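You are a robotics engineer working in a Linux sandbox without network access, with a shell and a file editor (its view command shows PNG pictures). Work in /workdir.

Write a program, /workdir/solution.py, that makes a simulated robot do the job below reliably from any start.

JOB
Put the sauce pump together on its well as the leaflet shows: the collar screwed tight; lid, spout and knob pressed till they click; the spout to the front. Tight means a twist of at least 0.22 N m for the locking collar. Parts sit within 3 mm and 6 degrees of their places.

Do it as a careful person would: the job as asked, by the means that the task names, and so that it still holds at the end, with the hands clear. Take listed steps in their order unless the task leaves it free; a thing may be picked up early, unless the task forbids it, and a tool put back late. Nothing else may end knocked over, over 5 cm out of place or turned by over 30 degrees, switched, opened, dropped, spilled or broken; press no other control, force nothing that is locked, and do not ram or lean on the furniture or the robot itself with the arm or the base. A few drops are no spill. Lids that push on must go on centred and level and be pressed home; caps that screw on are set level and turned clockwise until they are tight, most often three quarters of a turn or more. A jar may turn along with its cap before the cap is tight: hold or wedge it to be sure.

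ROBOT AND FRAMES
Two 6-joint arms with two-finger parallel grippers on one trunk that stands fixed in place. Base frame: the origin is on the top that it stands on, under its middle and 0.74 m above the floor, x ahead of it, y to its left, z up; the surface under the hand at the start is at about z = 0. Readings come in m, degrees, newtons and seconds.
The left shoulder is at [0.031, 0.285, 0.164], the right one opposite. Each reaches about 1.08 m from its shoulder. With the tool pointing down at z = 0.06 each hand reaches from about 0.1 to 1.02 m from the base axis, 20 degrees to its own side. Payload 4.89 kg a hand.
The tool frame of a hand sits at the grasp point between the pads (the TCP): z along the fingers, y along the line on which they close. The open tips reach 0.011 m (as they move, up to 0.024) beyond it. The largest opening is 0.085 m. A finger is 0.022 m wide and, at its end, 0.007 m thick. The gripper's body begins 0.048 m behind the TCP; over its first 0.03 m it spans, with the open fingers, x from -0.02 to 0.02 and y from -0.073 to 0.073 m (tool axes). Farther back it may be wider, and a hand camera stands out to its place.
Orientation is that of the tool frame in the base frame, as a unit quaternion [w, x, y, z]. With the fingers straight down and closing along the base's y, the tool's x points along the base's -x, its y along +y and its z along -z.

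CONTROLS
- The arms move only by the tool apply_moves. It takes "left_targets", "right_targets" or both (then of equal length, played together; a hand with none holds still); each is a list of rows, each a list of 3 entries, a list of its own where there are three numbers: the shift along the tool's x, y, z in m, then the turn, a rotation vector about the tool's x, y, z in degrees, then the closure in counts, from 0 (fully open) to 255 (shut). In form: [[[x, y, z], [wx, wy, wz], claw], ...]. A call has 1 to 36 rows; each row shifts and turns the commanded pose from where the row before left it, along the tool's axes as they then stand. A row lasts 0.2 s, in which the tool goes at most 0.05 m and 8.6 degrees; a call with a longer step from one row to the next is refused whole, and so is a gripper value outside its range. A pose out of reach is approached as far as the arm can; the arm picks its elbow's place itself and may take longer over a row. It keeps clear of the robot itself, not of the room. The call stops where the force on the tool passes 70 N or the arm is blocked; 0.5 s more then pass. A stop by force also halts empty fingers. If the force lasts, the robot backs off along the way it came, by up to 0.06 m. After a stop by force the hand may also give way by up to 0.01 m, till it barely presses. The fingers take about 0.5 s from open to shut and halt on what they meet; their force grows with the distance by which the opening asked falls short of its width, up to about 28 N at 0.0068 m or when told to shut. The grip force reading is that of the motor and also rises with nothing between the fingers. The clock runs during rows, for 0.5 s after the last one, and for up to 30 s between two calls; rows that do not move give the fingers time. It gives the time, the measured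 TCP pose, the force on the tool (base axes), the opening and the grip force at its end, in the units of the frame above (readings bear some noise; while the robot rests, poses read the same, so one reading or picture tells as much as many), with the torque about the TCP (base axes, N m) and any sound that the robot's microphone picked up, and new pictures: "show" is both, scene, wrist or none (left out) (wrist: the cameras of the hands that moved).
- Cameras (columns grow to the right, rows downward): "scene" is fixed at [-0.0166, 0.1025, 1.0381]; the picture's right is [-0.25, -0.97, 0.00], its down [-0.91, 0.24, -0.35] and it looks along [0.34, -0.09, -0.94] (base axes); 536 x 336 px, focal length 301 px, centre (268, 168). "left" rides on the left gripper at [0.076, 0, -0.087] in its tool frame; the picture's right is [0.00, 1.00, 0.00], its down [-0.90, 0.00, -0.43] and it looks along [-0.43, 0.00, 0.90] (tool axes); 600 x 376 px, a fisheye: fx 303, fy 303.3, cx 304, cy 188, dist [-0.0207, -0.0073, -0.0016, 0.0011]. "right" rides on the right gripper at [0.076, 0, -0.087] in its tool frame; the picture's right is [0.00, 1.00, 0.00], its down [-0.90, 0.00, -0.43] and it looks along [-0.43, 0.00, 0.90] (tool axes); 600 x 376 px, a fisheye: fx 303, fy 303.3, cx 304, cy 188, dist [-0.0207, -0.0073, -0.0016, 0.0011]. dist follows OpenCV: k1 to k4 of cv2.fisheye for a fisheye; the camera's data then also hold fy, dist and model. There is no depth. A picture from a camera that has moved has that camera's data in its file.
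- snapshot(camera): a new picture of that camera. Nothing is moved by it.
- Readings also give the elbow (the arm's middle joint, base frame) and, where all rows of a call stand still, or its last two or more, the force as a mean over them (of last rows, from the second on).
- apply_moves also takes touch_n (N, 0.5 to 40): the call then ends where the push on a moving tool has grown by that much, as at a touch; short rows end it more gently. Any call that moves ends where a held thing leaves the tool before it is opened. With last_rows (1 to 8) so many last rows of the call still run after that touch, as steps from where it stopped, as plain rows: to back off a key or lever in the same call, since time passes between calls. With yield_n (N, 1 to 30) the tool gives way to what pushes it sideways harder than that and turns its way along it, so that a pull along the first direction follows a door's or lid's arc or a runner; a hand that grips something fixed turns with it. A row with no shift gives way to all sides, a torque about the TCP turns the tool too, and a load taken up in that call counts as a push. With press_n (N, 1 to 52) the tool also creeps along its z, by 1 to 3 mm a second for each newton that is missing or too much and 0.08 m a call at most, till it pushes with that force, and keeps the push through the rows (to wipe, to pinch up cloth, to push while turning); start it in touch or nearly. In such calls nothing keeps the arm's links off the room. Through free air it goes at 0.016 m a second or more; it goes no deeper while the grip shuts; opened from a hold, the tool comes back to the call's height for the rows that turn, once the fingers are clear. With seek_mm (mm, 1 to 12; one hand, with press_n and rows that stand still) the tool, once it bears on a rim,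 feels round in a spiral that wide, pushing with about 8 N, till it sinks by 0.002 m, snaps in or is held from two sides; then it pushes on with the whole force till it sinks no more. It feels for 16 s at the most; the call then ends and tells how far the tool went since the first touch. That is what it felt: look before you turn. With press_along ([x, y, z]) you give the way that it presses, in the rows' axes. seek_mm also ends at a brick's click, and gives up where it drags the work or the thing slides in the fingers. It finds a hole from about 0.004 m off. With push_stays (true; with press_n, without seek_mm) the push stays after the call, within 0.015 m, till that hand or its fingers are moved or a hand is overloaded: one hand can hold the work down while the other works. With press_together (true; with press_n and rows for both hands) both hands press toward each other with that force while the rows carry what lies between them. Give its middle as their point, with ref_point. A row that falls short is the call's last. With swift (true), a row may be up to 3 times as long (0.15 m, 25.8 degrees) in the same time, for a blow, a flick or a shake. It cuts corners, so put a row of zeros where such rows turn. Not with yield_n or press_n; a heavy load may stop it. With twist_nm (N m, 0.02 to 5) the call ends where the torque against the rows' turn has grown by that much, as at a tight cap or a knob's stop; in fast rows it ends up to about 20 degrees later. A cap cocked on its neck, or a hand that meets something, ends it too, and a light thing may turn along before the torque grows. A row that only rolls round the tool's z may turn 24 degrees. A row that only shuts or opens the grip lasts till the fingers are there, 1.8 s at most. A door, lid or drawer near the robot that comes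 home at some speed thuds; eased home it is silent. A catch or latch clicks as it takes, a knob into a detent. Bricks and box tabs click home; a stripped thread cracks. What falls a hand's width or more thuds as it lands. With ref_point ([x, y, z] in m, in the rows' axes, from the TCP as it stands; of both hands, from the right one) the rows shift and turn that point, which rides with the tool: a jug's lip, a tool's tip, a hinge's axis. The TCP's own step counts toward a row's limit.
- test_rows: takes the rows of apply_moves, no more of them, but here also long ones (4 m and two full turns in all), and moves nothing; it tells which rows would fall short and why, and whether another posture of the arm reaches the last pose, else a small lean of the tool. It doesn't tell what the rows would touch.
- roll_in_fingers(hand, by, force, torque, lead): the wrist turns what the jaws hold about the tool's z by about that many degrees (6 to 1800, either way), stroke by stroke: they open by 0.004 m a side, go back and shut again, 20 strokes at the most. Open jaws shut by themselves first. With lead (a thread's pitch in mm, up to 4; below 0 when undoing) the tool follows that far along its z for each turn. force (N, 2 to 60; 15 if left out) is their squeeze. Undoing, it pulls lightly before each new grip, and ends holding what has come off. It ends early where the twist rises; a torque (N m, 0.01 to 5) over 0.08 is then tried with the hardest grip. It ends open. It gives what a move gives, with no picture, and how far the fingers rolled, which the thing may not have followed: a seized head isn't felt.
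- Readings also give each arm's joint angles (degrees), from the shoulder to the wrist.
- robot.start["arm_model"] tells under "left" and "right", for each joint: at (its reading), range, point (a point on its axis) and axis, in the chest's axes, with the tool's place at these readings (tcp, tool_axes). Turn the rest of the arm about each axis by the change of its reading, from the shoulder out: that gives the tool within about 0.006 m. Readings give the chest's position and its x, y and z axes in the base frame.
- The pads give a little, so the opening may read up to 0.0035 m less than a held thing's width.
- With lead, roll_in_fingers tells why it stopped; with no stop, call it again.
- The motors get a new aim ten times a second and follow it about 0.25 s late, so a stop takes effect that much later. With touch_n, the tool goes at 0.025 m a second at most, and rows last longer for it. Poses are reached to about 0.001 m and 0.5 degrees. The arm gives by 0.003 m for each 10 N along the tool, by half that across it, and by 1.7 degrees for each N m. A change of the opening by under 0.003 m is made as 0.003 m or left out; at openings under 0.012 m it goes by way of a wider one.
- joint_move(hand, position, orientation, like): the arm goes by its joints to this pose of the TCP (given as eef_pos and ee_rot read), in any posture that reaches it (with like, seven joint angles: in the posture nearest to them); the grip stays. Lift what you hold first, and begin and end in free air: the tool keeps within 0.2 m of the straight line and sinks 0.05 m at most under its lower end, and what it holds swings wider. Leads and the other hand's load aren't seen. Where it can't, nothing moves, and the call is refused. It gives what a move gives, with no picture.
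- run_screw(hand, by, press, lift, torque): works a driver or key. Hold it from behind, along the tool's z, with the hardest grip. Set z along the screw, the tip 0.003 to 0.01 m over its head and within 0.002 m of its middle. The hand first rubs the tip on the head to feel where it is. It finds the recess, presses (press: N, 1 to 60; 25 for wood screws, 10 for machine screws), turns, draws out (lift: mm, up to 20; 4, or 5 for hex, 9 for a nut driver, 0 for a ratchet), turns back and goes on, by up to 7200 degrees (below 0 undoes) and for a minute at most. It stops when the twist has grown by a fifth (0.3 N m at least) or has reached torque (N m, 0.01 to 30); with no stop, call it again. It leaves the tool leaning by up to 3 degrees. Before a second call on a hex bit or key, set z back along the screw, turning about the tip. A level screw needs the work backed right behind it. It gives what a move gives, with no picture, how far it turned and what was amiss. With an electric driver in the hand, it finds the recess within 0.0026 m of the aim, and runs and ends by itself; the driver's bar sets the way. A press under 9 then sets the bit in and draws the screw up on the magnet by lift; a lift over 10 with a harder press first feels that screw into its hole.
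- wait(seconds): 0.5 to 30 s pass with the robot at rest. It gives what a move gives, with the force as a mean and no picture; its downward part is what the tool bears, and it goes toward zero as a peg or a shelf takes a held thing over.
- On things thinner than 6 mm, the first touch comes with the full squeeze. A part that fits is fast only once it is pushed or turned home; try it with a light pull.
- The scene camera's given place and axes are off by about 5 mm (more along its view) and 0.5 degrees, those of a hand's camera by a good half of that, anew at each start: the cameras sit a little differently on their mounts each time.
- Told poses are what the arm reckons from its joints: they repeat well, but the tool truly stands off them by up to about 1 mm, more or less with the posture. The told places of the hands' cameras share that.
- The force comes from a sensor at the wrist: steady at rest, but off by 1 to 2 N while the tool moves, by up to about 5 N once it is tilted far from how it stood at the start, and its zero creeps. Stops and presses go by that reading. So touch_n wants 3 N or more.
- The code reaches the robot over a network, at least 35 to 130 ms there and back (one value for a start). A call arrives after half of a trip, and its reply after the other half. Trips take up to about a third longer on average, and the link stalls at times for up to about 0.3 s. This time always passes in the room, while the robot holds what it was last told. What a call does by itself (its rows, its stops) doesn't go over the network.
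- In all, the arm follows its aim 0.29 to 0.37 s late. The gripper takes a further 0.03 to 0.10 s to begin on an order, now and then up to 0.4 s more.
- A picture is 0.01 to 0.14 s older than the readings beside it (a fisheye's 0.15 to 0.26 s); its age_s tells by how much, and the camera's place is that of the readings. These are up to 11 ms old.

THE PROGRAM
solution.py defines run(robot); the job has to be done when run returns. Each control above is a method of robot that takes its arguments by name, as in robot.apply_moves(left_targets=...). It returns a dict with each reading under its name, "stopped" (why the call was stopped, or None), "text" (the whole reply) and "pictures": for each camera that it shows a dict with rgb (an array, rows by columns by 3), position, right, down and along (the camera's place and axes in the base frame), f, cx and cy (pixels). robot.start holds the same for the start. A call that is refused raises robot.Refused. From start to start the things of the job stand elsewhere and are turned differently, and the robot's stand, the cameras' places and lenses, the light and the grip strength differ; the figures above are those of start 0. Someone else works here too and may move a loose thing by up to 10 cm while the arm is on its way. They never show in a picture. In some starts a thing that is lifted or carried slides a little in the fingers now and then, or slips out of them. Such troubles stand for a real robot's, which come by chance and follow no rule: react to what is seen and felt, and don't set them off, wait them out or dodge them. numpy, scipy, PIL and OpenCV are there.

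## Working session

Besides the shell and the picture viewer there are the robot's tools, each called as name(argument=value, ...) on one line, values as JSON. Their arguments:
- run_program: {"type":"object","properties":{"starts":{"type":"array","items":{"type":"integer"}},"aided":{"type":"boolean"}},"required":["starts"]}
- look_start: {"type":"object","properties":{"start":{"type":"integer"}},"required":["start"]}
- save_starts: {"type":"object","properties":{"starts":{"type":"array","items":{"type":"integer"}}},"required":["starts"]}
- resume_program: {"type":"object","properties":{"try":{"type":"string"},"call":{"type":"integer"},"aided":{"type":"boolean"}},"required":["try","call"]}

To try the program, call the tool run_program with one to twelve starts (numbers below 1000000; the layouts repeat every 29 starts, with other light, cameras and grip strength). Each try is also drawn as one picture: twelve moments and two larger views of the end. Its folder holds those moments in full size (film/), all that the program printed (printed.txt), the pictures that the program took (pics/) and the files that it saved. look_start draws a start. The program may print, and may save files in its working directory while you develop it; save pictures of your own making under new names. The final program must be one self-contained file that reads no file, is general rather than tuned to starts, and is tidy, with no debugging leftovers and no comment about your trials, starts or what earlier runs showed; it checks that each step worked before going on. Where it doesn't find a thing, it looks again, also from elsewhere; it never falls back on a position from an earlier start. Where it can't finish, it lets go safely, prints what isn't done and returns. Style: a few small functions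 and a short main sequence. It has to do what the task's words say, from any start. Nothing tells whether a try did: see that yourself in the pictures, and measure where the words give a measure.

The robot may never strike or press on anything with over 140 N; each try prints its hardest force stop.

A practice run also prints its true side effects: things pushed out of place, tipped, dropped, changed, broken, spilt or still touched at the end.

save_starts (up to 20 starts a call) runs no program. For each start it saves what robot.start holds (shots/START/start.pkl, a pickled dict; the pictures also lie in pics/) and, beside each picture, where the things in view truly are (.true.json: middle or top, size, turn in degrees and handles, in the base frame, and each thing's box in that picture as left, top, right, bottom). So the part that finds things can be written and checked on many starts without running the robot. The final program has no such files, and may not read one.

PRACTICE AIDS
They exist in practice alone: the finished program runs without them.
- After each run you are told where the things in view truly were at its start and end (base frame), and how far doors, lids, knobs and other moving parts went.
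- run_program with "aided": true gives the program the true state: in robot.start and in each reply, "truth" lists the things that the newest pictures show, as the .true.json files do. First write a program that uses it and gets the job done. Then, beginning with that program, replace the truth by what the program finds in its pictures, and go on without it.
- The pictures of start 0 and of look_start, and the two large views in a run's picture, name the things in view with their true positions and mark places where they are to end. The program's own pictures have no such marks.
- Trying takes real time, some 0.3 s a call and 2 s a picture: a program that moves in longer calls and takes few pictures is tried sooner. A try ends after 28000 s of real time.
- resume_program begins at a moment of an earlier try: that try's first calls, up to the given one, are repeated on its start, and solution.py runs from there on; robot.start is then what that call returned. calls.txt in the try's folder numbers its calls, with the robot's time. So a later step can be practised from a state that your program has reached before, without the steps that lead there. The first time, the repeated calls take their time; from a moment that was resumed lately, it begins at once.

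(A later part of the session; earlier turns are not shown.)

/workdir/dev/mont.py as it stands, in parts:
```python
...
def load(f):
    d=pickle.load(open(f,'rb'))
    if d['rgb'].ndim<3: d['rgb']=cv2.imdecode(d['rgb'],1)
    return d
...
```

```bash
cd /workdir; cat dev/tr.py; python3 dev/tr.py 044_start141 lid,collar,barrel,plunger 2>&1 | cut -c1-250 | tail -75; ls runs/044_start141 | grep -v "^v[0-9]" | head -40
```

```text
import pickle,glob,sys
for f in sorted(glob.glob(f'/workdir/runs/{sys.argv[1]}/v*.pkl')):
    d=pickle.load(open(f,'rb'))
    if len(sys.argv)>3 and not int(sys.argv[3])<=d['calls']<=int(sys.argv[4]): continue
    r=[(o['name'].split()[-1][:4],[round(1000*c) for c in o['centre']],o['tilt'],round(o['yaw']),[round(1000*c) for c in o['foot_top_z']]) for o in d['truth'] or [] if o['name'].split()[-1] in sys.argv[2].split(',')]
    if r: print(f.split('/')[-1][:-4], d['calls'], str(r).replace("'",""))
v025_see_lid 59 [(barr, [342, 242, 48], 0, 162, [0, 95]), (lid, [425, -145, 17], 0, -121, [0, 33]), (coll, [213, 64, 13], 0, 111, [0, 25])]
v026_lid 61 [(barr, [342, 242, 48], 0, 162, [0, 95]), (lid, [425, -145, 17], 0, -121, [0, 33]), (coll, [213, 64, 13], 0, 111, [0, 25])]
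v027_held_lid 68 [(barr, [342, 242, 48], 0, 162, [0, 95]), (plun, [336, 524, 61], 0, -100, [8, 113]), (lid, [308, 151, 129], 0, -91, [112, 146]), (coll, [213, 64, 13], 0, 111, [0, 25])]
v028_held_lid 70 [(barr, [342, 242, 48], 0, 162, [0, 95]), (plun, [336, 524, 61], 0, -100, [8, 113]), (lid, [308, 151, 130], 0, -91, [113, 147]), (coll, [213, 64, 13], 0, 111, [0, 25])]
v029_on_lid 84 [(barr, [342, 242, 48], 0, 162, [0, 95]), (plun, [336, 524, 61], 0, -100, [8, 113]), (lid, [308, 150, 109], 0, -90, [92, 125]), (coll, [213, 64, 13], 0, 111, [0, 25])]
v030_on_lid 86 [(barr, [342, 242, 48], 0, 162, [0, 95]), (plun, [336, 524, 61], 0, -100, [8, 113]), (lid, [308, 150, 109], 0, -90, [92, 125]), (coll, [213, 64, 13], 0, 111, [0, 25])]
v031_see_barrel 88 [(barr, [342, 242, 48], 0, 162, [0, 95]), (plun, [336, 524, 61], 0, -100, [8, 113]), (lid, [308, 150, 109], 0, -90, [92, 125]), (coll, [213, 64, 13], 0, 111, [0, 25])]
v032_see_barrel 90 [(barr, [342, 242, 48], 0, 162, [0, 95]), (plun, [336, 524, 61], 0, -100, [8, 113]), (lid, [308, 150, 109], 0, -90, [92, 125]), (coll, [213, 64, 13], 0, 111, [0, 25])]
v033_barrel 93 [(barr, [342, 242, 48], 0, 162, [0, 95]), (plun, [336, 524, 61], 0, -100, [8, 113]), (lid, [308, 150, 109], 0, -90, [92, 125]), (coll, [213, 64, 13], 0, 111, [0, 25])]
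v034_held_barrel 100 [(barr, [308, 151, 186], 0, 148, [138, 234]), (plun, [336, 524, 61], 0, -100, [8, 113]), (lid, [308, 150, 109], 0, -90, [92, 125]), (coll, [213, 64, 13], 0, 111, [0, 25])]
v035_held_barrel 102 [(barr, [308, 151, 186], 0, 148, [138, 234]), (plun, [336, 524, 61], 0, -100, [8, 113]), (lid, [308, 150, 109], 0, -90, [92, 125]), (coll, [213, 64, 13], 0, 111, [0, 25])]
v036_on_barrel 111 [(barr, [308, 151, 88], 0, 147, [40, 135]), (plun, [336, 524, 61], 0, -100, [8, 113]), (lid, [308, 150, 109], 0, -90, [92, 125]), (coll, [213, 64, 13], 0, 111, [0, 25])]
v037_on_barrel 113 [(barr, [308, 151, 88], 0, 147, [40, 135]), (plun, [336, 524, 61], 0, -100, [8, 113]), (lid, [308, 150, 109], 0, -90, [92, 125]), (coll, [213, 64, 13], 0, 111, [0, 25])]
v038_see_ball 115 [(barr, [308, 151, 88], 0, 147, [40, 135]), (lid, [308, 150, 109], 0, -90, [92, 125]), (coll, [213, 64, 13], 0, 111, [0, 25])]
v039_see_ball 117 [(barr, [308, 151, 88], 0, 147, [40, 135]), (plun, [336, 524, 61], 0, -100, [8, 113]), (lid, [308, 150, 109], 0, -90, [92, 125]), (coll, [213, 64, 13], 0, 111, [0, 25])]
v040_ball 119 [(barr, [308, 151, 88], 0, 147, [40, 135]), (lid, [308, 150, 109], 0, -90, [92, 125]), (coll, [213, 64, 13], 0, 111, [0, 25])]
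v041_peek_ball 133 [(barr, [308, 150, 88], 0, 148, [40, 135]), (plun, [336, 524, 61], 0, -100, [8, 113]), (lid, [308, 150, 109], 0, -90, [92, 125]), (coll, [213, 64, 13], 0, 111, [0, 25])]
v042_see_spring 135 [(barr, [308, 150, 88], 0, 148, [40, 135]), (plun, [336, 524, 61], 0, -100, [8, 113]), (lid, [308, 150, 109], 0, -90, [92, 125]), (coll, [213, 64, 13], 0, 111, [0, 25])]
v043_see_spring 137 [(barr, [308, 150, 88], 0, 148, [40, 135]), (plun, [336, 524, 61], 0, -100, [8, 113]), (lid, [308, 150, 109], 0, -90, [92, 125]), (coll, [213, 64, 13], 0, 111, [0, 25])]
v044_see_spring 139 [(barr, [308, 150, 88], 0, 148, [40, 135]), (plun, [336, 524, 61], 0, -100, [8, 113]), (lid, [308, 150, 109], 0, -90, [92, 125]), (coll, [213, 64, 13], 0, 111, [0, 25])]
v045_see_spring 141 [(barr, [308, 150, 88], 0, 148, [40, 135]), (plun, [336, 524, 61], 0, -100, [8, 113]), (lid, [308, 150, 109], 0, -90, [92, 125]), (coll, [213, 64, 13], 0, 111, [0, 25])]
v046_see_spring 143 [(barr, [308, 150, 88], 0, 148, [40, 135]), (plun, [336, 524, 61], 0, -100, [8, 113]), (lid, [308, 150, 109], 0, -90, [92, 125]), (coll, [213, 64, 13], 0, 111, [0, 25])]
v047_see_spring 145 [(barr, [308, 150, 88], 0, 148, [40, 135]), (plun, [336, 524, 61], 0, -100, [8, 113]), (lid, [308, 150, 109], 0, -90, [92, 125]), (coll, [213, 64, 13], 0, 111, [0, 25])]
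v048_aside_spring 147 [(barr, [308, 150, 88], 0, 148, [40, 135]), (plun, [336, 524, 61], 0, -100, [8, 113]), (lid, [308, 150, 109], 0, -90, [92, 125]), (coll, [213, 64, 13], 0, 111, [0, 25])]
v049_see_spring 154 [(barr, [308, 150, 88], 0, 148, [40, 135]), (plun, [336, 524, 61], 0, -100, [8, 113]), (lid, [308, 150, 109], 0, -90, [92, 125]), (coll, [213, 64, 13], 0, 111, [0, 25])]
v050_see_spring 156 [(barr, [308, 150, 88], 0, 148, [40, 135]), (plun, [336, 524, 61], 0, -100, [8, 113]), (lid, [308, 150, 109], 0, -90, [92, 125]), (coll, [213, 64, 13], 0, 111, [0, 25])]
v051_spring 158 [(barr, [308, 150, 88], 0, 148, [40, 135]), (plun, [336, 524, 61], 0, -100, [8, 113]), (lid, [308, 150, 109], 0, -90, [92, 125]), (coll, [213, 64, 13], 0, 111, [0, 25])]
v052_see_spring 188 [(barr, [308, 151, 88], 0, 148, [40, 135]), (plun, [336, 524, 61], 0, -100, [8, 113]), (lid, [308, 150, 109], 0, -90, [92, 125]), (coll, [213, 64, 13], 0, 111, [0, 25])]
v053_see_spring 190 [(barr, [308, 151, 88], 0, 148, [40, 135]), (plun, [336, 524, 61], 0, -100, [8, 113]), (lid, [308, 150, 109], 0, -90, [92, 125]), (coll, [213, 64, 13], 0, 111, [0, 25])]
v054_spring 192 [(barr, [308, 151, 88], 0, 148, [40, 135]), (plun, [336, 524, 61], 0, -100, [8, 113]), (lid, [308, 150, 109], 0, -90, [92, 125]), (coll, [213, 64, 13], 0, 111, [0, 25])]
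v055_see_plunger 205 [(barr, [308, 149, 88], 0, 148, [40, 135]), (plun, [336, 524, 61], 0, -100, [8, 113]), (lid, [308, 150, 109], 0, -90, [92, 125]), (coll, [213, 64, 13], 0, 111, [0, 25])]
v056_see_plunger 207 [(barr, [308, 149, 88], 0, 148, [40, 135]), (plun, [336, 524, 61], 0, -100, [8, 113]), (lid, [308, 150, 109], 0, -90, [92, 125]), (coll, [213, 64, 13], 0, 111, [0, 25])]
v057_plunger 209 [(barr, [308, 149, 88], 0, 148, [40, 135]), (plun, [336, 524, 61], 0, -100, [8, 113]), (lid, [308, 150, 109], 0, -90, [92, 125]), (coll, [213, 64, 13], 0, 111, [0, 25])]
v058_held_plunger 216 [(barr, [308, 149, 88], 0, 148, [40, 135]), (plun, [307, 152, 201], 1, -175, [148, 253]), (lid, [308, 150, 109], 0, -90, [92, 125]), (coll, [213, 64, 13], 0, 111, [0, 25])]
v059_held_plunger 219 [(barr, [308, 149, 88], 0, 148, [40, 135]), (plun, [307, 152, 201], 1, -175, [148, 254]), (lid, [308, 150, 109], 0, -90, [92, 125]), (coll, [213, 64, 13], 0, 111, [0, 25])]
v060_on_plunger 229 [(barr, [308, 150, 88], 0, 148, [40, 135]), (plun, [309, 150, 151], 0, -175, [98, 203]), (lid, [308, 150, 109], 0, -90, [92, 125]), (coll, [213, 64, 13], 0, 111, [0, 25])]
v061_on_plunger 231 [(barr, [308, 150, 88], 0, 148, [40, 135]), (plun, [309, 150, 151], 0, -175, [98, 203]), (lid, [308, 150, 109], 0, -90, [92, 125]), (coll, [213, 64, 13], 0, 111, [0, 25])]
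v062_see_collar 248 [(barr, [308, 150, 88], 0, 148, [40, 135]), (plun, [308, 150, 151], 0, -175, [98, 203]), (lid, [308, 150, 109], 0, -90, [92, 125]), (coll, [213, 64, 13], 0, 111, [0, 25])]
v063_see_collar 250 [(barr, [308, 150, 88], 0, 148, [40, 135]), (plun, [308, 150, 151], 0, -175, [98, 203]), (lid, [308, 150, 109], 0, -90, [92, 125]), (coll, [213, 64, 13], 0, 111, [0, 25])]
v064_collar 252 [(barr, [308, 150, 88], 0, 148, [40, 135]), (plun, [308, 150, 151], 0, -175, [98, 203]), (lid, [308, 150, 109], 0, -90, [92, 125]), (coll, [213, 64, 13], 0, 111, [0, 25])]
v065_held_collar 259 [(barr, [308, 150, 88], 0, 148, [40, 135]), (plun, [308, 150, 151], 0, -175, [98, 203]), (lid, [308, 150, 109], 0, -90, [92, 125]), (coll, [308, 150, 229], 0, 126, [216, 242])]
v066_held_collar 261 [(barr, [308, 150, 88], 0, 148, [40, 135]), (plun, [308, 150, 151], 0, -175, [98, 203]), (lid, [308, 150, 109], 0, -90, [92, 125]), (coll, [308, 149, 229], 0, 126, [216, 242])]
v067_held_collar 270 [(barr, [307, 150, 89], 0, 148, [41, 136]), (plun, [307, 150, 152], 0, -174, [99, 204]), (lid, [308, 150, 110], 0, -90, [93, 126]), (coll, [309, 151, 228], 1, 131, [214, 241])]
v068_held_collar 272 [(barr, [307, 150, 89], 0, 148, [41, 136]), (plun, [307, 150, 152], 0, -174, [99, 204]), (lid, [308, 150, 110], 0, -90, [93, 126]), (coll, [309, 151, 228], 1, 132, [214, 241])]
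v069_on_collar 280 [(barr, [307, 150, 89], 0, 149, [41, 136]), (plun, [307, 150, 152], 0, -173, [99, 204]), (lid, [308, 150, 110], 0, -90, [93, 126]), (coll, [308, 150, 138], 0, 134, [125, 150])]
v070_on_collar 282 [(barr, [307, 150, 89], 0, 149, [41, 136]), (plun, [307, 150, 152], 0, -173, [99, 204]), (lid, [308, 150, 110], 0, -90, [93, 126]), (coll, [308, 150, 138], 0, 134, [125, 150])]
v071_on_collar 341 [(barr, [307, 150, 89], 0, 149, [41, 136]), (plun, [307, 149, 152], 0, -73, [99, 204]), (lid, [308, 150, 110], 0, -90, [93, 126]), (coll, [308, 150, 129], 0, 121, [116, 141])]
v072_on_collar 344 [(barr, [307, 150, 89], 0, 149, [41, 136]), (plun, [307, 149, 152], 0, -73, [99, 204]), (lid, [308, 150, 110], 0, -90, [93, 126]), (coll, [308, 150, 129], 0, 121, [116, 141])]
v073_see_ring 377 [(barr, [307, 150, 89], 0, 149, [41, 136]), (plun, [308, 150, 152], 0, -74, [99, 204]), (lid, [308, 150, 110], 0, -90, [93, 126]), (coll, [308, 150, 129], 0, 121, [116, 141])]
v074_see_ring 379 [(barr, [307, 150, 89], 0, 149, [41, 136]), (plun, [308, 150, 152], 0, -74, [99, 204]), (lid, [308, 150, 110], 0, -90, [93, 126]), (coll, [308, 150, 129], 0, 121, [116, 141])]
v075_ring 381 [(barr, [307, 150, 89], 0, 149, [41, 136]), (plun, [308, 150, 152], 0, -74, [99, 204]), (lid, [308, 150, 110], 0, -90, [93, 126]), (coll, [308, 150, 129], 0, 121, [116, 141])]
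v076_see_ring 405 [(barr, [307, 150, 89], 0, 149, [41, 136]), (plun, [308, 150, 152], 0, -74, [99, 204]), (lid, [308, 150, 110], 0, -90, [93, 126]), (coll, [308, 150, 129], 0, 121, [116, 141])]
v077_see_ring 407 [(barr, [307, 150, 89], 0, 149, [41, 136]), (plun, [308, 150, 152], 0, -74, [99, 204]), (lid, [308, 150, 110], 0, -90, [93, 126]), (coll, [308, 150, 129], 0, 121, [116, 141])]
v078_see_ring 409 [(barr, [307, 150, 89], 0, 149, [41, 136]), (plun, [308, 150, 152], 0, -74, [99, 204]), (lid, [308, 150, 110], 0, -90, [93, 126]), (coll, [308, 150, 129], 0, 121, [116, 141])]
v079_ring 411 [(barr, [307, 150, 89], 0, 149, [41, 136]), (plun, [308, 150, 152], 0, -74, [99, 204]), (lid, [308, 150, 110], 0, -90, [93, 126]), (coll, [308, 150, 129], 0, 121, [116, 141])]
v080_held_ring 419 [(barr, [307, 150, 89], 0, 149, [41, 136]), (plun, [308, 150, 152], 0, -74, [99, 204]), (lid, [308, 150, 110], 0, -90, [93, 126]), (coll, [308, 150, 129], 0, 121, [116, 141])]
v081_held_ring 421 [(barr, [307, 150, 89], 0, 149, [41, 136]), (plun, [308, 150, 152], 0, -74, [99, 204]), (lid, [308, 150, 110], 0, -90, [93, 126]), (coll, [308, 150, 129], 0, 121, [116, 141])]
v082_on_ring 429 [(barr, [307, 150, 89], 0, 149, [41, 136]), (plun, [308, 150, 152], 0, -74, [99, 204]), (lid, [308, 150, 110], 0, -90, [93, 126]), (coll, [308, 150, 129], 0, 121, [116, 141])]
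v083_on_ring 431 [(barr, [307, 150, 89], 0, 149, [41, 136]), (plun, [308, 150, 152], 0, -74, [99, 204]), (lid, [308, 150, 110], 0, -90, [93, 126]), (coll, [308, 150, 129], 0, 121, [116, 141])]
v084_see_spout 447 [(barr, [307, 150, 89], 0, 149, [41, 136]), (plun, [307, 150, 152], 0, -74, [99, 204]), (lid, [308, 150, 110], 0, -90, [93, 126]), (coll, [308, 150, 129], 0, 121, [116, 141])]
v085_see_spout 450 [(barr, [307, 150, 89], 0, 149, [41, 136]), (plun, [307, 150, 152], 0, -74, [99, 204]), (lid, [308, 150, 110], 0, -90, [93, 126]), (coll, [308, 150, 129], 0, 121, [116, 141])]
v086_spout 454 [(barr, [307, 150, 89], 0, 149, [41, 136]), (lid, [308, 150, 110], 0, -90, [93, 126]), (coll, [308, 150, 129], 0, 121, [116, 141])]
v087_held_spout 461 [(barr, [307, 150, 89], 0, 149, [41, 136]), (plun, [307, 150, 152], 0, -74, [99, 204]), (lid, [308, 150, 110], 0, -90, [93, 126]), (coll, [308, 150, 129], 0, 121, [116, 141])]
v088_held_spout 463 [(barr, [307, 150, 89], 0, 149, [41, 136]), (plun, [307, 150, 152], 0, -74, [99, 204]), (lid, [308, 150, 110], 0, -90, [93, 126]), (coll, [308, 150, 129], 0, 121, [116, 141])]
v089_on_spout 479 [(barr, [307, 150, 89], 0, 149, [41, 136]), (plun, [308, 150, 152], 0, -74, [99, 204]), (lid, [308, 150, 110], 0, -90, [93, 126]), (coll, [308, 150, 129], 0, 121, [116, 141])]
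v090_on_spout 481 [(barr, [307, 150, 89], 0, 149, [41, 136]), (plun, [308, 150, 152], 0, -74, [99, 204]), (lid, [308, 150, 110], 0, -90, [93, 126]), (coll, [308, 150, 129], 0, 121, [116, 141])]
v091_see_knob 483 [(barr, [307, 150, 89], 0, 149, [41, 136]), (plun, [308, 150, 152], 0, -74, [99, 204]), (lid, [308, 150, 110], 0, -90, [93, 126]), (coll, [308, 150, 129], 0, 121, [116, 141])]
v092_see_knob 485 [(barr, [307, 150, 89], 0, 149, [41, 136]), (plun, [308, 150, 152], 0, -74, [99, 204]), (lid, [308, 150, 110], 0, -90, [93, 126]), (coll, [308, 150, 129], 0, 121, [116, 141])]
v093_knob 487 [(barr, [307, 150, 89], 0, 149, [41, 136]), (plun, [308, 150, 152], 0, -74, [99, 204]), (lid, [308, 150, 110], 0, -90, [93, 126]), (coll, [308, 150, 129], 0, 121, [116, 141])]
v094_held_knob 495 [(barr, [307, 150, 89], 0, 149, [41, 136]), (plun, [308, 150, 152], 0, -74, [99, 204]), (lid, [308, 150, 110], 0, -90, [93, 126]), (coll, [308, 150, 129], 0, 121, [116, 141])]
v095_held_knob 497 [(barr, [307, 150, 89], 0, 149, [41, 136]), (plun, [308, 150, 152], 0, -74, [99, 204]), (lid, [308, 150, 110], 0, -90, [93, 126]), (coll, [308, 150, 129], 0, 121, [116, 141])]
v096_on_knob 511 [(barr, [307, 150, 89], 0, 149, [41, 136]), (plun, [308, 150, 152], 0, -75, [99, 204]), (lid, [308, 150, 110], 0, -90, [93, 126]), (coll, [308, 150, 129], 0, 121, [116, 141])]
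v097_on_knob 513 [(barr, [307, 150, 89], 0, 149, [41, 136]), (plun, [308, 150, 152], 0, -75, [99, 204]), (lid, [308, 150, 110], 0, -90, [93, 126]), (coll, [308, 150, 129], 0, 121, [116, 141])]
v098_on_spout 531 [(barr, [307, 150, 89], 0, 149, [41, 136]), (plun, [308, 150, 152], 0, -60, [99, 204]), (lid, [308, 150, 110], 0, -90, [93, 126]), (coll, [308, 150, 129], 0, 121, [116, 141])]
v099_on_spout 533 [(barr, [307, 150, 89], 0, 149, [41, 136]), (plun, [308, 150, 152], 0, -60, [99, 204]), (lid, [308, 150, 110], 0, -90, [93, 126]), (coll, [308, 150, 129], 0, 121, [116, 141])]
calls.txt
film
film.png
log.txt
pics
printed.txt
solution.py
state_ball.pkl
state_barrel.pkl
state_collar.pkl
state_knob.pkl
state_lid.pkl
state_plunger.pkl
state_ring.pkl
state_screwed.pkl
state_spout.pkl
state_spring.pkl
state_survey.pkl
```

```bash
cd /workdir; grep -l "pop" runs/*/log.txt; grep -h "heard: pop" runs/*/log.txt | cut -c1-200; sed -n 40,125p runs/044_start141/log.txt | grep -v "  view" | cut -c1-215
```

```text
runs/032_start13/log.txt
runs/032_start7/log.txt
runs/032_start9/log.txt
runs/037_start61/log.txt
runs/037_start74/log.txt
runs/042_start123/log.txt
runs/044_start141/log.txt
 1295   #238 l {'left_': 22, 'twist': 0.3} c 255 tcp [307.4 -47.9 160.5] F [-25.5 -10.6  10.2] Tz -0.04 o 51.1 q6 -139.7 | heard: pop
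 1470   #273 r {'right': 22, 'twist': 0.3} c 255 tcp [308.2 250.2 153.7] F [-0.7  0.3  1.3] Tz -0.58 o 51.2 q6 -151.2 | heard: pop / stopped in row 2 (right hand): the torque grew by the amount asked;
 1273   #243 r {'right': 3} c 64 tcp [309.1 150.2 156. ] F [ 0.4 -0.1  1.9] Tz -0.03 o 63.5 q6 140.1 | heard: pop
 1415   #252 r {'right': 3} c 255 tcp [307.9 250.4 157.2] F [-1.3  0.1  2.8] Tz -0.01 o 52.4 q6 -80.2 | heard: pop
 1302   #221 l {'left_': 3} c 255 tcp [ 259.4 -200.2  156.8] F [0.6 0.2 0. ] Tz 0.02 o 52.8 q6 80.1 | heard: pop
  810   #229 l {'left_': 4, 'press': [-0.01, 0.01, 1.0], 'seek_': 4} c 255 tcp [307.4 251.  159.7] F [-0.8  0.   1.4] Tz 0.01 o 51.2 q6 6.8 | the left tool went since the first touch: [-0.0008, 0.0008
 1043   #264 l {'left_': 26, 'touch': 6} c 255 tcp [306.4 149.9 159.5] F [-0.8 -0.7 -0.8] Tz 0.01 o 52.3 q6 -138.4 | heard: pop / stopped in row 25 (left hand): the force on the tool changed by as muc
  296 > move_aside aside_ring
  296 > locate see_ring
  317   #34 l {'left_': 17} c 0 tcp [339.4 162.5 127.5] F [0.1 0.1 0.3] Tz 0.01 o 85.0 q6 49.7 | 
  324   #36 l {'left_': 20} c 0 tcp [304.9 173.  128.1] F [-0.2 -0.5 -0.2] Tz 0.01 o 85.0 q6 140.8 | 
  327 search ring 2 0.8 [318.3 149.3  15.9] t0.0 y-1 TRUE [319. 149.  16.] t0 y-46.0 foot 0.008
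  330 plan ring ('left', 'hand tilt', 4, 'held', '[ 3.8 -0.8 32. ] t175.5 y45', (0.008, np.float64(0.11)))
  340   #38 l {'left_': 36} c 0 tcp [313.3 151.  147.2] F [ 0.2 -0.4 -0.4] Tz 0.0 o 85.0 q6 -73.6 | 
  342   #39 l {'left_': 8} c 0 tcp [314.4 146.9 150.2] F [-0.1 -0.2 -0.2] Tz 0.0 o 85.0 q6 -109.2 | 
  344 still_there True TRUE [319. 149.  16.] t0 y-46.0 foot 0.008
  346   #41 l {'left_': 3} c 154 tcp [314.4 146.9 150.2] F [-0.2 -0.3 -0.2] Tz 0.01 o 34.1 q6 -109.2 | 
  347   #42 l {'left_': 3} c 154 tcp [314.4 146.9 150.2] F [-0.2 -0.4 -0.2] Tz 0.01 o 34.1 q6 -109.2 | 
  352   #43 l {'left_': 24, 'touch': 6} c 154 tcp [313.7 147.3  39.7] F [0.3 0.  0.1] Tz 0.02 o 34.1 q6 -109.0 | 
  354   #44 l {'left_': 3} c 255 tcp [313.7 147.3  39.7] F [ 0.1 -0.1  0.2] Tz 0.02 o 25.7 q6 -109.0 | 
  358   #45 l {'left_': 13} c 255 tcp [312.7 147.4 149.6] F [-0.1 -0.4 -1. ] Tz 0.0 o 25.7 q6 -109.0 | 
  365   #46 l {'left_': 21} c 255 tcp [ 355.1 -319.6   73.7] F [-0.2 -0.6  0.2] Tz 0.01 o 25.7 q6 -105.8 | 
  365 > measure_held held_ring
  372   #48 r {'right': 15} c 0 tcp [ 358.9 -383.4  126.1] F [ 1.1 -1.4 -0.9] Tz 0.14 o 85.0 q6 -148.6 | 
  373 best_fit 2 [ 359.9 -320.    41.8] t0.2 y-30 -> [ 360.8 -320.    41.1] t0.4 y-30 0.58 ['TRUE [ 360. -320.   49.] t0 y-75.0 foot 0.042']
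  373 best_fit 2 [ 359.9 -320.    41.8] t0.2 y-30 -> [ 361.  -319.8   41.2] t1.7 y-30 0.56 ['TRUE [ 360. -320.   49.] t0 y-75.0 foot 0.042']
  375   #50 l {'left_': 3} c 255 tcp [ 354.2 -319.9   72.5] F [ 0.1 -0.5  0.2] Tz 0.01 o 25.7 q6 -105.8 | 
  376   #51 l {'left_': 3} c 255 tcp [ 355.2 -319.7   72.7] F [ 0.2 -0.4 -0.3] Tz 0.01 o 25.7 q6 -106.5 | 
  380   #52 l {'left_': 13, 'touch': 6} c 255 tcp [ 355.  -319.2   32.3] F [ 0.  -0.2 -0.1] Tz 0.02 o 25.7 q6 -106.5 | 
  380 lower True -0.3
  381   #53 l {'left_': 3} c 142 tcp [ 354.9 -319.2   32.2] F [-0.1 -0.1  0.1] Tz 0.02 o 37.2 q6 -106.5 | 
  383   #54 l {'left_': 8} c 142 tcp [ 352.9 -313.9  111.1] F [ 0.1 -0.3 -0.1] Tz -0.02 o 37.2 q6 -106.5 | 
  384   #55 l {'left_': 3} c 0 tcp [ 352.9 -313.9  111. ] F [ 0.1 -0.2 -0.4] Tz -0.01 o 85.0 q6 -106.5 | 
  384 > fit_part lid
  384 > locate see_lid
  387   #56 l {'left_': 12} c 0 tcp [ 405.  -157.4  123.4] F [-0.4 -0.5  0.2] Tz 0.02 o 85.0 q6 -101.8 | 
  393   #58 l {'left_': 22} c 0 tcp [ 406.9 -126.6  122.5] F [-0.5 -0.3 -0.1] Tz 0.03 o 85.0 q6 0.8 | 
  396 search lid 2 0.72 [ 425.2 -145.    15.8] t0.1 y-31 TRUE [ 425. -145.   17.] t0 y-121.0 foot 0.0
  397 plan lid ('left', 'hand tilt', 0, 'held', '[ 0.   0.  35.1] t180.0 y165', (0.016, np.float64(0.055)))
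  400   #60 l {'left_': 8} c 0 tcp [ 425.4 -145.7   89.5] F [ 0.  -0.5 -0.3] Tz 0.02 o 85.0 q6 0.2 | 
  402 still_there True TRUE [ 425. -145.   17.] t0 y-121.0 foot 0.0
  404   #62 l {'left_': 3} c 75 tcp [ 425.3 -145.7   89.5] F [ 0.  -0.4 -0.2] Tz 0.02 o 60.5 q6 0.2 | 
  405   #63 l {'left_': 3} c 75 tcp [ 424.8 -144.4   89.4] F [ 0.1 -0.6 -0.2] Tz 0.01 o 60.5 q6 -0.6 | 
  408   #64 l {'left_': 13, 'touch': 6} c 75 tcp [ 425.6 -145.3   34.1] F [ 0.1  0.  -0.3] Tz 0.02 o 60.5 q6 0.1 | 
  411   #65 l {'left_': 3} c 255 tcp [ 425.6 -145.3   34.3] F [-0.7 -0.2  0.4] Tz 0.03 o 43.9 q6 0.1 | 
  415   #66 l {'left_': 8} c 255 tcp [ 426.2 -145.4   89.2] F [-0.4  0.2 -1.9] Tz 0.0 o 43.9 q6 0.1 | 
  422   #67 l {'left_': 16} c 255 tcp [308.3 150.8 147.1] F [ 0.2 -0.1 -1.9] Tz 0.01 o 43.9 q6 10.7 | 
  422 > measure_held held_lid
  433   #69 r {'right': 19} c 0 tcp [373.  113.5 201.3] F [1.6 0.7 0.2] Tz 0.12 o 85.0 q6 -127.8 | 
  436 best_fit 2 [308.4 150.8 111.9] t0.2 y-0 -> [308.1 150.9 112.3] t0.2 y-1 0.52 ['TRUE [308. 151. 130.] t0 y-91.0 foot 0.113']
  436 best_fit 2 [308.4 150.8 111.9] t0.2 y-0 -> [308.1 150.9 112.2] t0.2 y-1 0.52 ['TRUE [308. 151. 130.] t0 y-91.0 foot 0.113']
  442   #71 r {'right': 12} c 0 tcp [508.8  -7.5 400.4] F [ 0.3  0.2 -0.1] Tz -0.01 o 85.0 q6 -127.8 | 
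  445   #72 l {'left_': 3} c 255 tcp [308.7 149.6 146.5] F [ 0.4  0.1 -2.5] Tz 0.01 o 43.9 q6 11.3 | 
  447   #73 l {'left_': 3} c 255 tcp [308.4 150.9 147. ] F [ 0.   0.  -2.1] Tz 0.01 o 43.9 q6 11.2 | 
  451   #74 l {'left_': 7, 'touch': 6} c 255 tcp [308.7 150.5 127.6] F [-0.6 -1.2 -1.1] Tz 0.03 o 43.9 q6 11.2 | 
  451 lower True -0.6
  453   #75 l {'left_': 3} c 255 tcp [308.8 150.4 127.4] F [ 0.  -0.7  2.3] Tz 0.02 o 43.9 q6 11.3 | 
  456   #76 l {'left_': 3} c 255 tcp [308.9 150.3 127.3] F [-1.2  0.1  7.8] Tz 0.02 o 43.9 q6 11.3 | 
  458   #77 l {'left_': 3} c 255 tcp [309.1 150.1 127.2] F [-2.2  0.3 10.8] Tz 0.01 o 43.9 q6 11.3 | 
  460   #78 l {'left_': 3} c 255 tcp [309.1 150.2 127.1] F [-2.1 -1.8 13. ] Tz 0.02 o 43.9 q6 11.2 | 
  463   #79 l {'left_': 3} c 255 tcp [308.8 149.8 126. ] F [-3.6 -1.4 16. ] Tz 0.04 o 43.9 q6 11.5 | heard: snap
  466   #80 l {'left_': 3} c 87 tcp [308.8 149.8 126. ] F [-0.2 -0.3 -0.2] Tz 0.03 o 56.4 q6 11.5 | 
  469   #81 l {'left_': 8} c 87 tcp [307.8 149.9 199.5] F [-0.4  0.  -0.4] Tz 0.01 o 56.4 q6 11.7 | 
  470   #82 l {'left_': 3} c 0 tcp [307.8 149.9 199.5] F [-0.2 -0.2 -0.6] Tz 0.0 o 85.0 q6 11.7 | 
  470 > inspect on_lid
  474   #83 l {'left_': 10} c 0 tcp [248.4 167.  228.9] F [ 0.1 -0.3 -0.7] Tz -0.02 o 85.0 q6 20.5 | 
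  481   #85 r {'right': 12} c 0 tcp [368.7 133.9 227.9] F [1.5 0.8 0.7] Tz 0.09 o 85.0 q6 -134.7 | 
  484 best_fit 2 [308.7 150.2  92. ] t0.3 y-0 -> [307.4 149.7  90.9] t0.3 y-0 0.47 ['TRUE [308. 150. 109.] t0 y-90.0 foot 0.092']
  484 STATE lid call 86 MB 411
  484 > fit_part barrel
  484 > locate see_barrel
  492   #87 l {'left_': 28} c 0 tcp [354.8 262.8 143.6] F [ 0.3 -0.5 -0.1] Tz 0.01 o 85.0 q6 63.6 | 
  501   #89 l {'left_': 29} c 0 tcp [327.  251.2 145.6] F [-0.1 -0.4 -0.3] Tz 0.01 o 85.0 q6 -32.0 | 
  505 search barrel 2 0.48 [342.5 241.8  47.3] t0.1 y-1 TRUE [342. 242.  48.] t0 y162.0 foot 0.0
  505 plan barrel ('left', 'hand tilt', 0, 'held', '[  0.    0.  105.5] t180.0 y90', (0.016, np.float64(0.055)))
  510   #91 r {'right': 12} c 0 tcp [509.1  -5.4 400.7] F [-0.3  0.4 -0.2] Tz -0.01 o 85.0 q6 -134.7 | 
  514   #92 l {'left_': 17} c 0 tcp [342.  241.6 160.7] F [-0.2 -0.2 -0.1] Tz 0.0 o 85.0 q6 -82.0 | 
  517 still_there True TRUE [342. 242.  48.] t0 y162.0 foot 0.0
```

```bash
cd /workdir; for r in 032_start13 032_start7 032_start9 037_start61 037_start74 042_start123; do echo "== $r"; grep "heard" runs/$r/log.txt | sed 's/tcp/\t/' | cut -c1-330 | awk '{print}' | sed 's/stopped in.*heard/heard/' | cut -c1-260; python3 - <<E
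import pickle,glob
last=None
for f in sorted(glob.glob('/workdir/runs/$r/v*.pkl')):
    d=pickle.load(open(f,'rb'))
    for o in d['truth'] or []:
        if o['name'].split()[-1]=='lid':
            x=([round(1000*c) for c in o['centre']],o['tilt'],o['foot_top_z'])
            if x!=last: print('   lid',d['calls'],x)
            last=x
E
done
```

```text
== 032_start13
  577   #60 r {'right': 3} c 255 	 [306.6 -50.1 126.7] F [-4.5 -2.1 15.2] Tz 0.05 o 44.1 q6 -127.3 | heard: snap
 1295   #238 l {'left_': 22, 'twist': 0.3} c 255 	 [307.4 -47.9 160.5] F [-25.5 -10.6  10.2] Tz -0.04 o 51.1 q6 -139.7 | heard: pop
 1380   #261 r {'right': 3} c 160 	 [307.9 -49.8 214.6] F [0.1 0.3 0.2] Tz 0.02 o 31.5 q6 -0.3 | heard: snap
 1621   #333 r {'right': 3} c 255 	 [308.6 -66.4 208.7] F [-1.8  0.8  7.8] Tz -0.09 o 27.9 q6 -74.9 | heard: snap
 1771   #376 r {'right': 3} c 255 	 [308.8 -49.8 253.3] F [-1.2 -1.3 18.7] Tz 0.02 o 37.2 q6 -140.9 | heard: snap
   lid 0 ([394, -225, 17], 0, [0.0, 0.033])
   lid 48 ([309, -50, 129], 0, [0.112, 0.146])
   lid 65 ([308, -50, 109], 0, [0.092, 0.125])
   lid 208 ([307, -51, 109], 0, [0.092, 0.125])
   lid 250 ([308, -50, 110], 0, [0.093, 0.126])
== 032_start7
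  727   #85 r {'right': 3} c 255 	 [307.9 250.1 123.9] F [-2.3 -2.5 18. ] Tz -0.01 o 44.0 q6 73.5 | heard: snap
  912   #139 l {'left_': 3} c 171 	 [311.6 245.7 162.3] F [-0.5  0.5  0. ] Tz 0.01 o 28.0 q6 129.2 | heard: thud
 1470   #273 r {'right': 22, 'twist': 0.3} c 255 	 [308.2 250.2 153.7] F [-0.7  0.3  1.3] Tz -0.58 o 51.2 q6 -151.2 | heard: pop / stopped in row 2 (right hand): the torque grew by the amount asked; the commanded pose is now the measured one
 1478   #276 r {'right': 3} c 64 	 [308.2 250.2 153.7] F [0.6 0.  1. ] Tz 0.02 o 63.6 q6 -146.2 | heard: snap
 1836   #367 r {'right': 3} c 255 	 [298.  235.6 194. ] F [ 0.5 -2.4 11.4] Tz -0.04 o 28.0 q6 0.7 | heard: snap
 1979   #405 r {'right': 3} c 255 	 [307.7 251.3 251.9] F [ 0.5  0.  19.5] Tz 0.01 o 37.9 q6 89.5 | heard: snap
   lid 0 ([375, -80, 17], 0, [0.0, 0.033])
   lid 71 ([308, 251, 129], 0, [0.111, 0.146])
   lid 90 ([308, 250, 109], 0, [0.092, 0.125])
== 032_start9
  580   #59 r {'right': 3} c 255 	 [308.3 149.7 127.1] F [-3.1 -4.3 13.8] Tz 0.0 o 42.5 q6 24.5 | heard: snap
  747   #114 l {'left_': 3} c 171 	 [307.8 151.3 165.8] F [-0.2 -0.4  0.3] Tz -0.02 o 28.0 q6 138.6 | heard: thud
 1273   #243 r {'right': 3} c 64 	 [309.1 150.2 156. ] F [ 0.4 -0.1  1.9] Tz -0.03 o 63.5 q6 140.1 | heard: pop
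 1325   #250 r {'right': 3} c 64 	 [308.3 149.7 156. ] F [-1.1 -0.4 -0.4] Tz -0.03 o 64.5 q6 55.5 | heard: snap
 1609   #341 l {'left_': 3} c 255 	 [315.2 138.3 197.6] F [ 1.8 -2.  10.1] Tz 0.26 o 27.5 q6 -0.1 | heard: snap
 1741   #375 l {'left_': 3} c 255 	 [308.3 150.  253. ] F [-1.1  0.8 18.9] Tz -0.03 o 37.5 q6 70.8 | heard: snap
   lid 0 ([404, -60, 17], 0, [0.0, 0.033])
   lid 47 ([308, 149, 129], 0, [0.112, 0.146])
   lid 64 ([308, 150, 109], 0, [0.092, 0.125])
   lid 254 ([308, 150, 110], 0, [0.093, 0.126])
== 037_start61
  572   #71 l {'left_': 3} c 255 	 [308.6 250.4 126. ] F [-4.  -4.1 17.7] Tz -0.07 o 42.6 q6 67.4 | heard: snap
 1415   #252 r {'right': 3} c 255 	 [307.9 250.4 157.2] F [-1.3  0.1  2.8] Tz -0.01 o 52.4 q6 -80.2 | heard: pop
 1428   #254 r {'right': 3} c 64 	 [308.6 249.9 155.7] F [-0.9  0.2  0.1] Tz 0.0 o 63.8 q6 80.2 | heard: snap
 1938   #371 l {'left_': 3} c 255 	 [318.4 238.1 193.7] F [-0.1  1.3  7.3] Tz 0.05 o 28.1 q6 -0.1 | heard: snap
 2099   #408 r {'right': 3} c 255 	 [308.2 250.6 252. ] F [-2.5 -1.1 19.1] Tz 0.0 o 37.6 q6 -150.6 | heard: snap
   lid 0 ([397, 48, 17], 0, [0.0, 0.033])
   lid 48 ([369, 36, 17], 0, [0.0, 0.033])
   lid 59 ([307, 249, 129], 0, [0.112, 0.146])
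   lid 62 ([308, 249, 129], 0, [0.112, 0.146])
   lid 76 ([308, 250, 109], 0, [0.092, 0.125])
   lid 271 ([307, 250, 109], 0, [0.092, 0.125])
== 037_start74
  495   #59 r {'right': 3} c 255 	 [ 257.4 -199.6  127. ] F [-4.8 -1.8 15.6] Tz 0.04 o 44.1 q6 96.0 | heard: snap
  778   #113 l {'left_': 3} c 171 	 [ 257.  -193.7  165. ] F [0.3 0.2 0. ] Tz 0.03 o 27.6 q6 -14.4 | heard: thud
 1302   #221 l {'left_': 3} c 255 	 [ 259.4 -200.2  156.8] F [0.6 0.2 0. ] Tz 0.02 o 52.8 q6 80.1 | heard: pop
 1313   #223 l {'left_': 3} c 64 	 [ 257.8 -200.9  155.5] F [ 0.3  0.1 -0.1] Tz 0.03 o 64.0 q6 -80.0 | heard: snap
 1930   #361 r {'right': 3} c 0 	 [ 304.4 -280.   179. ] F [ 3.  -1.4 -3.5] Tz 0.28 o 85.0 q6 -6.9 | heard: thud
 2164   #423 l {'left_': 3} c 255 	 [ 259.3 -200.3  224.9] F [ 0.3  1.1 11.2] Tz 0.08 o 28.0 q6 14.1 | heard: snap
 2377   #474 r {'right': 3} c 255 	 [ 260.7 -196.2  254.2] F [-2.7 -1.2 17.2] Tz -0.07 o 37.4 q6 136.7 | heard: snap
   lid 0 ([340, -415, 17], 0, [0.0, 0.033])
   lid 49 ([258, -202, 129], 1, [0.111, 0.146])
   lid 51 ([257, -202, 128], 1, [0.111, 0.146])
   lid 64 ([258, -200, 109], 0, [0.092, 0.125])
   lid 255 ([259, -200, 109], 0, [0.092, 0.125])
== 042_start123
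  418   #94 r {'right': 3} c 255 	 [307.8 249.5 126.1] F [-3.  -0.2 15.8] Tz -0.02 o 43.9 q6 -76.4 | heard: snap
  574   #144 r {'right': 3} c 171 	 [304.8 246.7 163.2] F [-0.4  0.   0.7] Tz 0.0 o 28.1 q6 14.1 | heard: thud
  810   #229 l {'left_': 4, 'press': [-0.01, 0.01, 1.0], 'seek_': 4} c 255 	 [307.4 251.  159.7] F [-0.8  0.   1.4] Tz 0.01 o 51.2 q6 6.8 | the left tool went since the first touch: [-0.0008, 0.0008, -0.0001] / heard: pop / stopped in row 4 (left hand): it san
  814   #231 l {'left_': 3} c 64 	 [307.4 251.  159.7] F [-0.7  0.   0.7] Tz 0.0 o 63.7 q6 6.8 | heard: snap
 1420   #406 r {'right': 3} c 255 	 [306.9 235.2 192.3] F [1.1 1.9 5.6] Tz 0.1 o 27.6 q6 4.7 | heard: snap
 1521   #443 r {'right': 3} c 255 	 [309.  250.8 250.8] F [-1.6 -0.6 17.7] Tz -0.02 o 37.7 q6 -121.4 | heard: snap / hardest press of base, trunk or arm so far: 37 N / stops so far: 1
   lid 0 ([375, -80, 17], 0, [0.0, 0.033])
   lid 69 ([375, -78, 17], 0, [0.0, 0.033])
   lid 82 ([308, 250, 128], 0, [0.111, 0.145])
   lid 99 ([308, 250, 109], 0, [0.092, 0.125])
   lid 235 ([307, 251, 109], 0, [0.092, 0.125])
```

```bash
cd /workdir; f(){ awk -v a="#$2 " -v b="#$3 " 'index($0,a){p=1} p{print} index($0,b){if(p)exit}' runs/$1/log.txt | grep -v "  view" | cut -c1-230; }; echo 141; f 044_start141 134 203; 
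```

```text
141
  630   #134 l {'left_': 12} c 0 tcp [372.2 393.3  93.6] F [ 0.   0.  -0.1] Tz 0.01 o 85.0 q6 -124.9 | 
  640   #136 l {'left_': 34} c 0 tcp [374.3 413.4  97.8] F [-0.2  0.2 -0.5] Tz 0.01 o 85.0 q6 47.9 | 
  642 search spring 2 0.46 [377.8 420.9   9.6] t90.0 y-11 TRUE [381. 420.  11.] t90 y-10.0 foot 0.0
  643 plan spring None
  643 > move_aside aside_spring
  643 > locate see_spring
  648   #138 l {'left_': 9} c 0 tcp [385.5 448.3  92.3] F [-0.1 -0.3 -0.4] Tz 0.02 o 85.0 q6 45.2 | 
  655   #140 l {'left_': 25} c 0 tcp [385.7 420.6  96.1] F [-0.1 -0.6 -0.3] Tz -0.01 o 85.0 q6 163.1 | 
  657 search spring 2 0.44 [380.8 422.2  10.5] t90.0 y-4 TRUE [381. 420.  11.] t90 y-10.0 foot 0.0
  659 plan spring None
  659 > locate see_spring
  664   #142 l {'left_': 8} c 0 tcp [352.3 422.5  93.1] F [ 0.  -0.3 -0.6] Tz 0.02 o 85.0 q6 151.6 | 
  673   #144 l {'left_': 35} c 0 tcp [378.1 414.2  96.8] F [ 0.   0.3 -0.6] Tz 0.03 o 85.0 q6 66.7 | 
  675 search spring 2 0.38 [377.2 416.6  12.4] t90.0 y178 TRUE [381. 420.  11.] t90 y-10.0 foot 0.0
  676 plan spring ('left', 'hand tilt', 15, 'held', '[43.4  0.  26.9] t105.0 y180', (0.016, np.float64(0.055)))
  681   #146 l {'left_': 20} c 0 tcp [401.7 416.   81.9] F [ 0.1 -0.5 -0.2] Tz 0.01 o 85.0 q6 -20.0 | 
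  682 still_there True TRUE [381. 420.  11.] t90 y-10.0 foot 0.0
  684   #148 l {'left_': 3} c 141 tcp [401.6 416.   81.9] F [ 0.2 -0.4 -0.4] Tz 0.01 o 37.7 q6 -20.0 | 
  685   #149 l {'left_': 3} c 141 tcp [401.6 415.8  81.9] F [ 0.1 -0.5 -0.5] Tz -0.01 o 37.7 q6 -19.9 | 
  688   #150 l {'left_': 13, 'touch': 6} c 141 tcp [400.2 415.7  39. ] F [-0.4 -0.1 -0.3] Tz 0.01 o 37.7 q6 -19.6 | stopped in row 11 (left hand): the force on the tool changed by as much as was asked; the commanded pose now lies 
  688 TROUBLE move_aside the hand met something on its way to the spring
  690   #151 l {'left_': 10} c 141 tcp [399.8 415.4 150.3] F [ 0.2 -0.2 -0.7] Tz -0.01 o 37.7 q6 -19.5 | 
  691   #152 l {'left_': 3} c 0 tcp [400.1 415.6 150.2] F [-0.1 -0.2 -0.6] Tz 0.0 o 85.0 q6 -19.5 | 
  691 > fit_part spring
  691 > locate see_spring
  694   #153 l {'left_': 5} c 0 tcp [406.  416.5  95.3] F [-0.1 -0.5 -0.3] Tz 0.01 o 85.0 q6 -22.0 | 
  702   #155 l {'left_': 23} c 0 tcp [377.5 407.4  98.5] F [ 0.   0.4 -0.9] Tz 0.03 o 85.0 q6 85.1 | 
  704 search spring 2 0.39 [415.5 365.9   5.5] t99.4 y-58 TRUE [415. 364.  11.] t90 y45.0 foot 0.0
  705 plan spring ('left', 'hand tilt', 0, 'held', '[-38.6  -1.9  15.5] t80.3 y-170', (0.008, np.float64(0.055)))
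  711   #157 l {'left_': 29} c 0 tcp [407.  376.9  80.7] F [ 0.   0.2 -0.4] Tz 0.02 o 85.0 q6 -62.5 | 
  712 still_there True TRUE [415. 364.  11.] t90 y45.0 foot 0.0
  714   #159 l {'left_': 3} c 165 tcp [407.  376.9  80.7] F [-0.1  0.3 -0.4] Tz 0.03 o 30.5 q6 -62.5 | 
  715   #160 l {'left_': 3} c 165 tcp [407.  376.9  80.7] F [-0.1  0.4 -0.4] Tz 0.02 o 30.5 q6 -63.0 | 
  718   #161 l {'left_': 14, 'touch': 6} c 165 tcp [406.3 376.8  24.9] F [ 0.3 -0.2 -0.5] Tz 0.02 o 30.5 q6 -62.7 | 
  719   #162 l {'left_': 3} c 255 tcp [406.3 376.9  25.1] F [0.1 0.1 0.1] Tz 0.03 o 22.3 q6 -62.6 | 
  722   #163 l {'left_': 8} c 255 tcp [405.7 376.7  80. ] F [-0.3 -0.2 -1.5] Tz 0.0 o 22.3 q6 -62.6 | 
  726   #164 r {'right': 11} c 0 tcp [134.2 -22.6 367.3] F [ 0.8 -0.1  0.1] Tz 0.0 o 85.0 q6 -117.1 | 
  737   #165 l {'left_': 34} c 255 tcp [315.  170.5 186.1] F [-0.4 -2.  -0.6] Tz -0.18 o 22.3 q6 -10.1 | 
  740   #166 l {'left_': 3} c 255 tcp [314.3 171.6 184.9] F [-0.1 -2.4 -0.5] Tz -0.23 o 22.3 q6 -10.0 | 
  742   #167 l {'left_': 13, 'touch': 6} c 255 tcp [314.4 171.5 174.9] F [-0.2 -2.8 -0.1] Tz -0.21 o 22.3 q6 -10.0 | stopped in row 5 (left hand): the force on the tool changed by as much as was asked; the commanded pose now lies 
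  745   #168 l {'left_': 11, 'touch': 6} c 255 tcp [314.1 171.1 174.4] F [-0.2 -2.6 -0.4] Tz -0.21 o 22.3 q6 -10.0 | stopped in row 3 (left hand): the force on the tool changed by as much as was asked; the commanded pose now lies 
  758   #169 l {'left_': 4, 'press': [-0.98, -0.04, -0.17], 'seek_': 4} c 255 tcp [314.6 169.4 160.6] F [ 0.2 -2.7  0.8] Tz -0.21 o 22.3 q6 -12.5 | the left tool went since the first touch: [0.0002, -0.0016, -0.0129] / stopped in 
  760   #170 l {'left_': 7, 'touch': 6} c 255 tcp [314.6 169.4 160.6] F [ 0.1 -2.7  1.8] Tz -0.23 o 22.3 q6 -12.4 | stopped in row 2 (left hand): the force on the tool changed by as much as was asked; the commanded pose now lies o
  760 lower False 17.6
  763   #171 l {'left_': 4} c 255 tcp [314.8 169.5 184.8] F [-0.6 -2.2 -1.3] Tz -0.16 o 22.3 q6 -12.5 | 
  765   #172 l {'left_': 3} c 255 tcp [313.7 171.5 184.9] F [-0.6 -2.7 -1.2] Tz -0.2 o 22.3 q6 -9.6 | 
  766   #173 l {'left_': 3} c 255 tcp [314.9 171.7 185.8] F [-0.7 -2.3 -0.8] Tz -0.16 o 22.3 q6 -9.6 | 
  769   #174 l {'left_': 13, 'touch': 6} c 255 tcp [314.9 171.6 174.8] F [-0.4 -3.3 -0.3] Tz -0.17 o 22.3 q6 -9.7 | stopped in row 5 (left hand): the force on the tool changed by as much as was asked; the commanded pose now lies o
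  772   #175 l {'left_': 11, 'touch': 6} c 255 tcp [314.5 171.1 174.1] F [-0.4 -3.1 -0.3] Tz -0.14 o 22.3 q6 -9.7 | stopped in row 3 (left hand): the force on the tool changed by as much as was asked; the commanded pose now lies o
  781   #176 l {'left_': 4, 'press': [-0.98, -0.05, -0.17], 'seek_': 4} c 255 tcp [315.2 169.4 160.6] F [-0.4 -2.5  1. ] Tz -0.15 o 22.3 q6 -12.1 | the left tool went since the first touch: [0.0006, -0.0013, -0.0126] / stopped in 
  783   #177 l {'left_': 7, 'touch': 6} c 255 tcp [315.2 169.4 160.6] F [-0.7 -2.3  1.5] Tz -0.13 o 22.3 q6 -12.0 | stopped in row 2 (left hand): the force on the tool changed by as much as was asked; the commanded pose now lies o
  783 lower False 17.6
  785   #178 l {'left_': 4} c 255 tcp [314.9 169.2 184.9] F [-0.8 -2.7 -0.9] Tz -0.15 o 22.3 q6 -12.1 | 
  785 TROUBLE fit_part the spring does not go in
  791   #179 l {'left_': 7, 'touch': 15} c 255 tcp [314.5 169.4 250.3] F [-0.5 -2.3 -1.3] Tz -0.18 o 22.3 q6 -12.1 | 
  796   #180 r {'right': 11} c 0 tcp [  43.3 -182.1  584.2] F [0.1 0.6 0.2] Tz -0.01 o 85.0 q6 -117.4 | 
  806   #181 l {'left_': 30} c 255 tcp [ 422.5 -128.5   72.6] F [-0.2  0.  -0.8] Tz 0.02 o 22.3 q6 -11.0 | 
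  807   #182 l {'left_': 3} c 255 tcp [ 421.9 -129.8   72.8] F [-0.1  0.2 -0.8] Tz 0.03 o 22.3 q6 -10.9 | 
  811   #183 l {'left_': 13, 'touch': 6} c 255 tcp [ 421.8 -129.7   31.9] F [ 0.  -0.1 -0.8] Tz 0.04 o 22.3 q6 -10.9 | 
  811 lower True -0.9
  813   #184 l {'left_': 3} c 153 tcp [ 421.8 -129.7   31.9] F [-0.2  0.1 -0.7] Tz 0.04 o 34.1 q6 -10.5 | 
  815   #185 l {'left_': 8} c 153 tcp [ 426.8 -141.9  110.2] F [-0.3  0.  -1.3] Tz 0.01 o 34.1 q6 -10.0 | 
  816   #186 l {'left_': 3} c 0 tcp [ 426.8 -141.8  110.1] F [ 0.  -0.1 -1.5] Tz 0.01 o 84.7 q6 -10.0 | 
  816 > fit_part spring
  816 > locate see_spring
  818   #187 l {'left_': 4} c 0 tcp [ 441.2 -163.9   92.3] F [-0.6 -0.6 -0.8] Tz 0.02 o 84.7 q6 -14.3 | 
  825   #189 l {'left_': 26} c 0 tcp [ 421.8 -145.1   96.8] F [-0.3  0.  -0.9] Tz 0.02 o 84.7 q6 100.2 | 
  827 search spring 2 0.33 [ 428.9 -139.2   10.8] t90.0 y-56 TRUE [ 428. -139.   12.] t90 y34.0 foot 0.0
  827 plan spring ('left', 'hand tilt', 0, 'held', '[-43.    0.   15.3] t90.0 y-20', (0.016, np.float64(0.055)))
  833   #191 l {'left_': 25} c 0 tcp [ 419.  -124.2   80.7] F [-0.1  0.  -0.9] Tz 0.03 o 84.7 q6 -12.1 | 
  834 still_there True TRUE [ 428. -139.   12.] t90 y34.0 foot 0.0
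  836   #193 l {'left_': 3} c 141 tcp [ 419.  -124.3   80.7] F [-0.1 -0.1 -1. ] Tz 0.03 o 38.4 q6 -12.1 | 
  837   #194 l {'left_': 3} c 141 tcp [ 419.  -124.1   81.6] F [-0.4 -0.2 -0.9] Tz 0.01 o 38.4 q6 -11.8 | 
  840   #195 l {'left_': 14, 'touch': 6} c 141 tcp [ 418.6 -124.1   25.8] F [-0.1 -0.4 -0.5] Tz 0.03 o 38.4 q6 -11.7 | 
  842   #196 l {'left_': 3} c 255 tcp [ 418.5 -124.2   25.8] F [-0.3 -0.6 -1.1] Tz 0.02 o 22.3 q6 -11.6 | 
  845   #197 l {'left_': 8} c 255 tcp [ 418.4 -124.1   81.4] F [-0.1 -0.2 -1.2] Tz 0.0 o 22.3 q6 -11.6 | 
  857   #198 l {'left_': 35} c 255 tcp [313.8 136.1 192.9] F [-0.4  0.  -1.4] Tz -0.04 o 22.1 q6 -0.5 | 
  859   #199 l {'left_': 3} c 255 tcp [311.4 136.  192.9] F [-0.4 -0.3 -1.2] Tz -0.06 o 22.1 q6 0.1 | 
  865   #200 l {'left_': 13, 'touch': 6} c 255 tcp [311.5 136.1 149.3] F [-0.5 -0.4 -1.2] Tz -0.08 o 22.1 q6 0.0 | 
  865 lower True -1.2
  867   #201 l {'left_': 3} c 153 tcp [311.4 136.  149.3] F [-0.7 -0.2 -1.1] Tz -0.09 o 34.1 q6 0.0 | 
  870   #202 l {'left_': 8} c 153 tcp [331.8  58.5 150. ] F [-0.7 -0.1 -2. ] Tz -0.09 o 34.1 q6 0.0 | 
  871   #203 l {'left_': 3} c 0 tcp [331.8  58.5 150. ] F [-0.7  0.2 -1.6] Tz -0.08 o 85.0 q6 0.0 | 
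```

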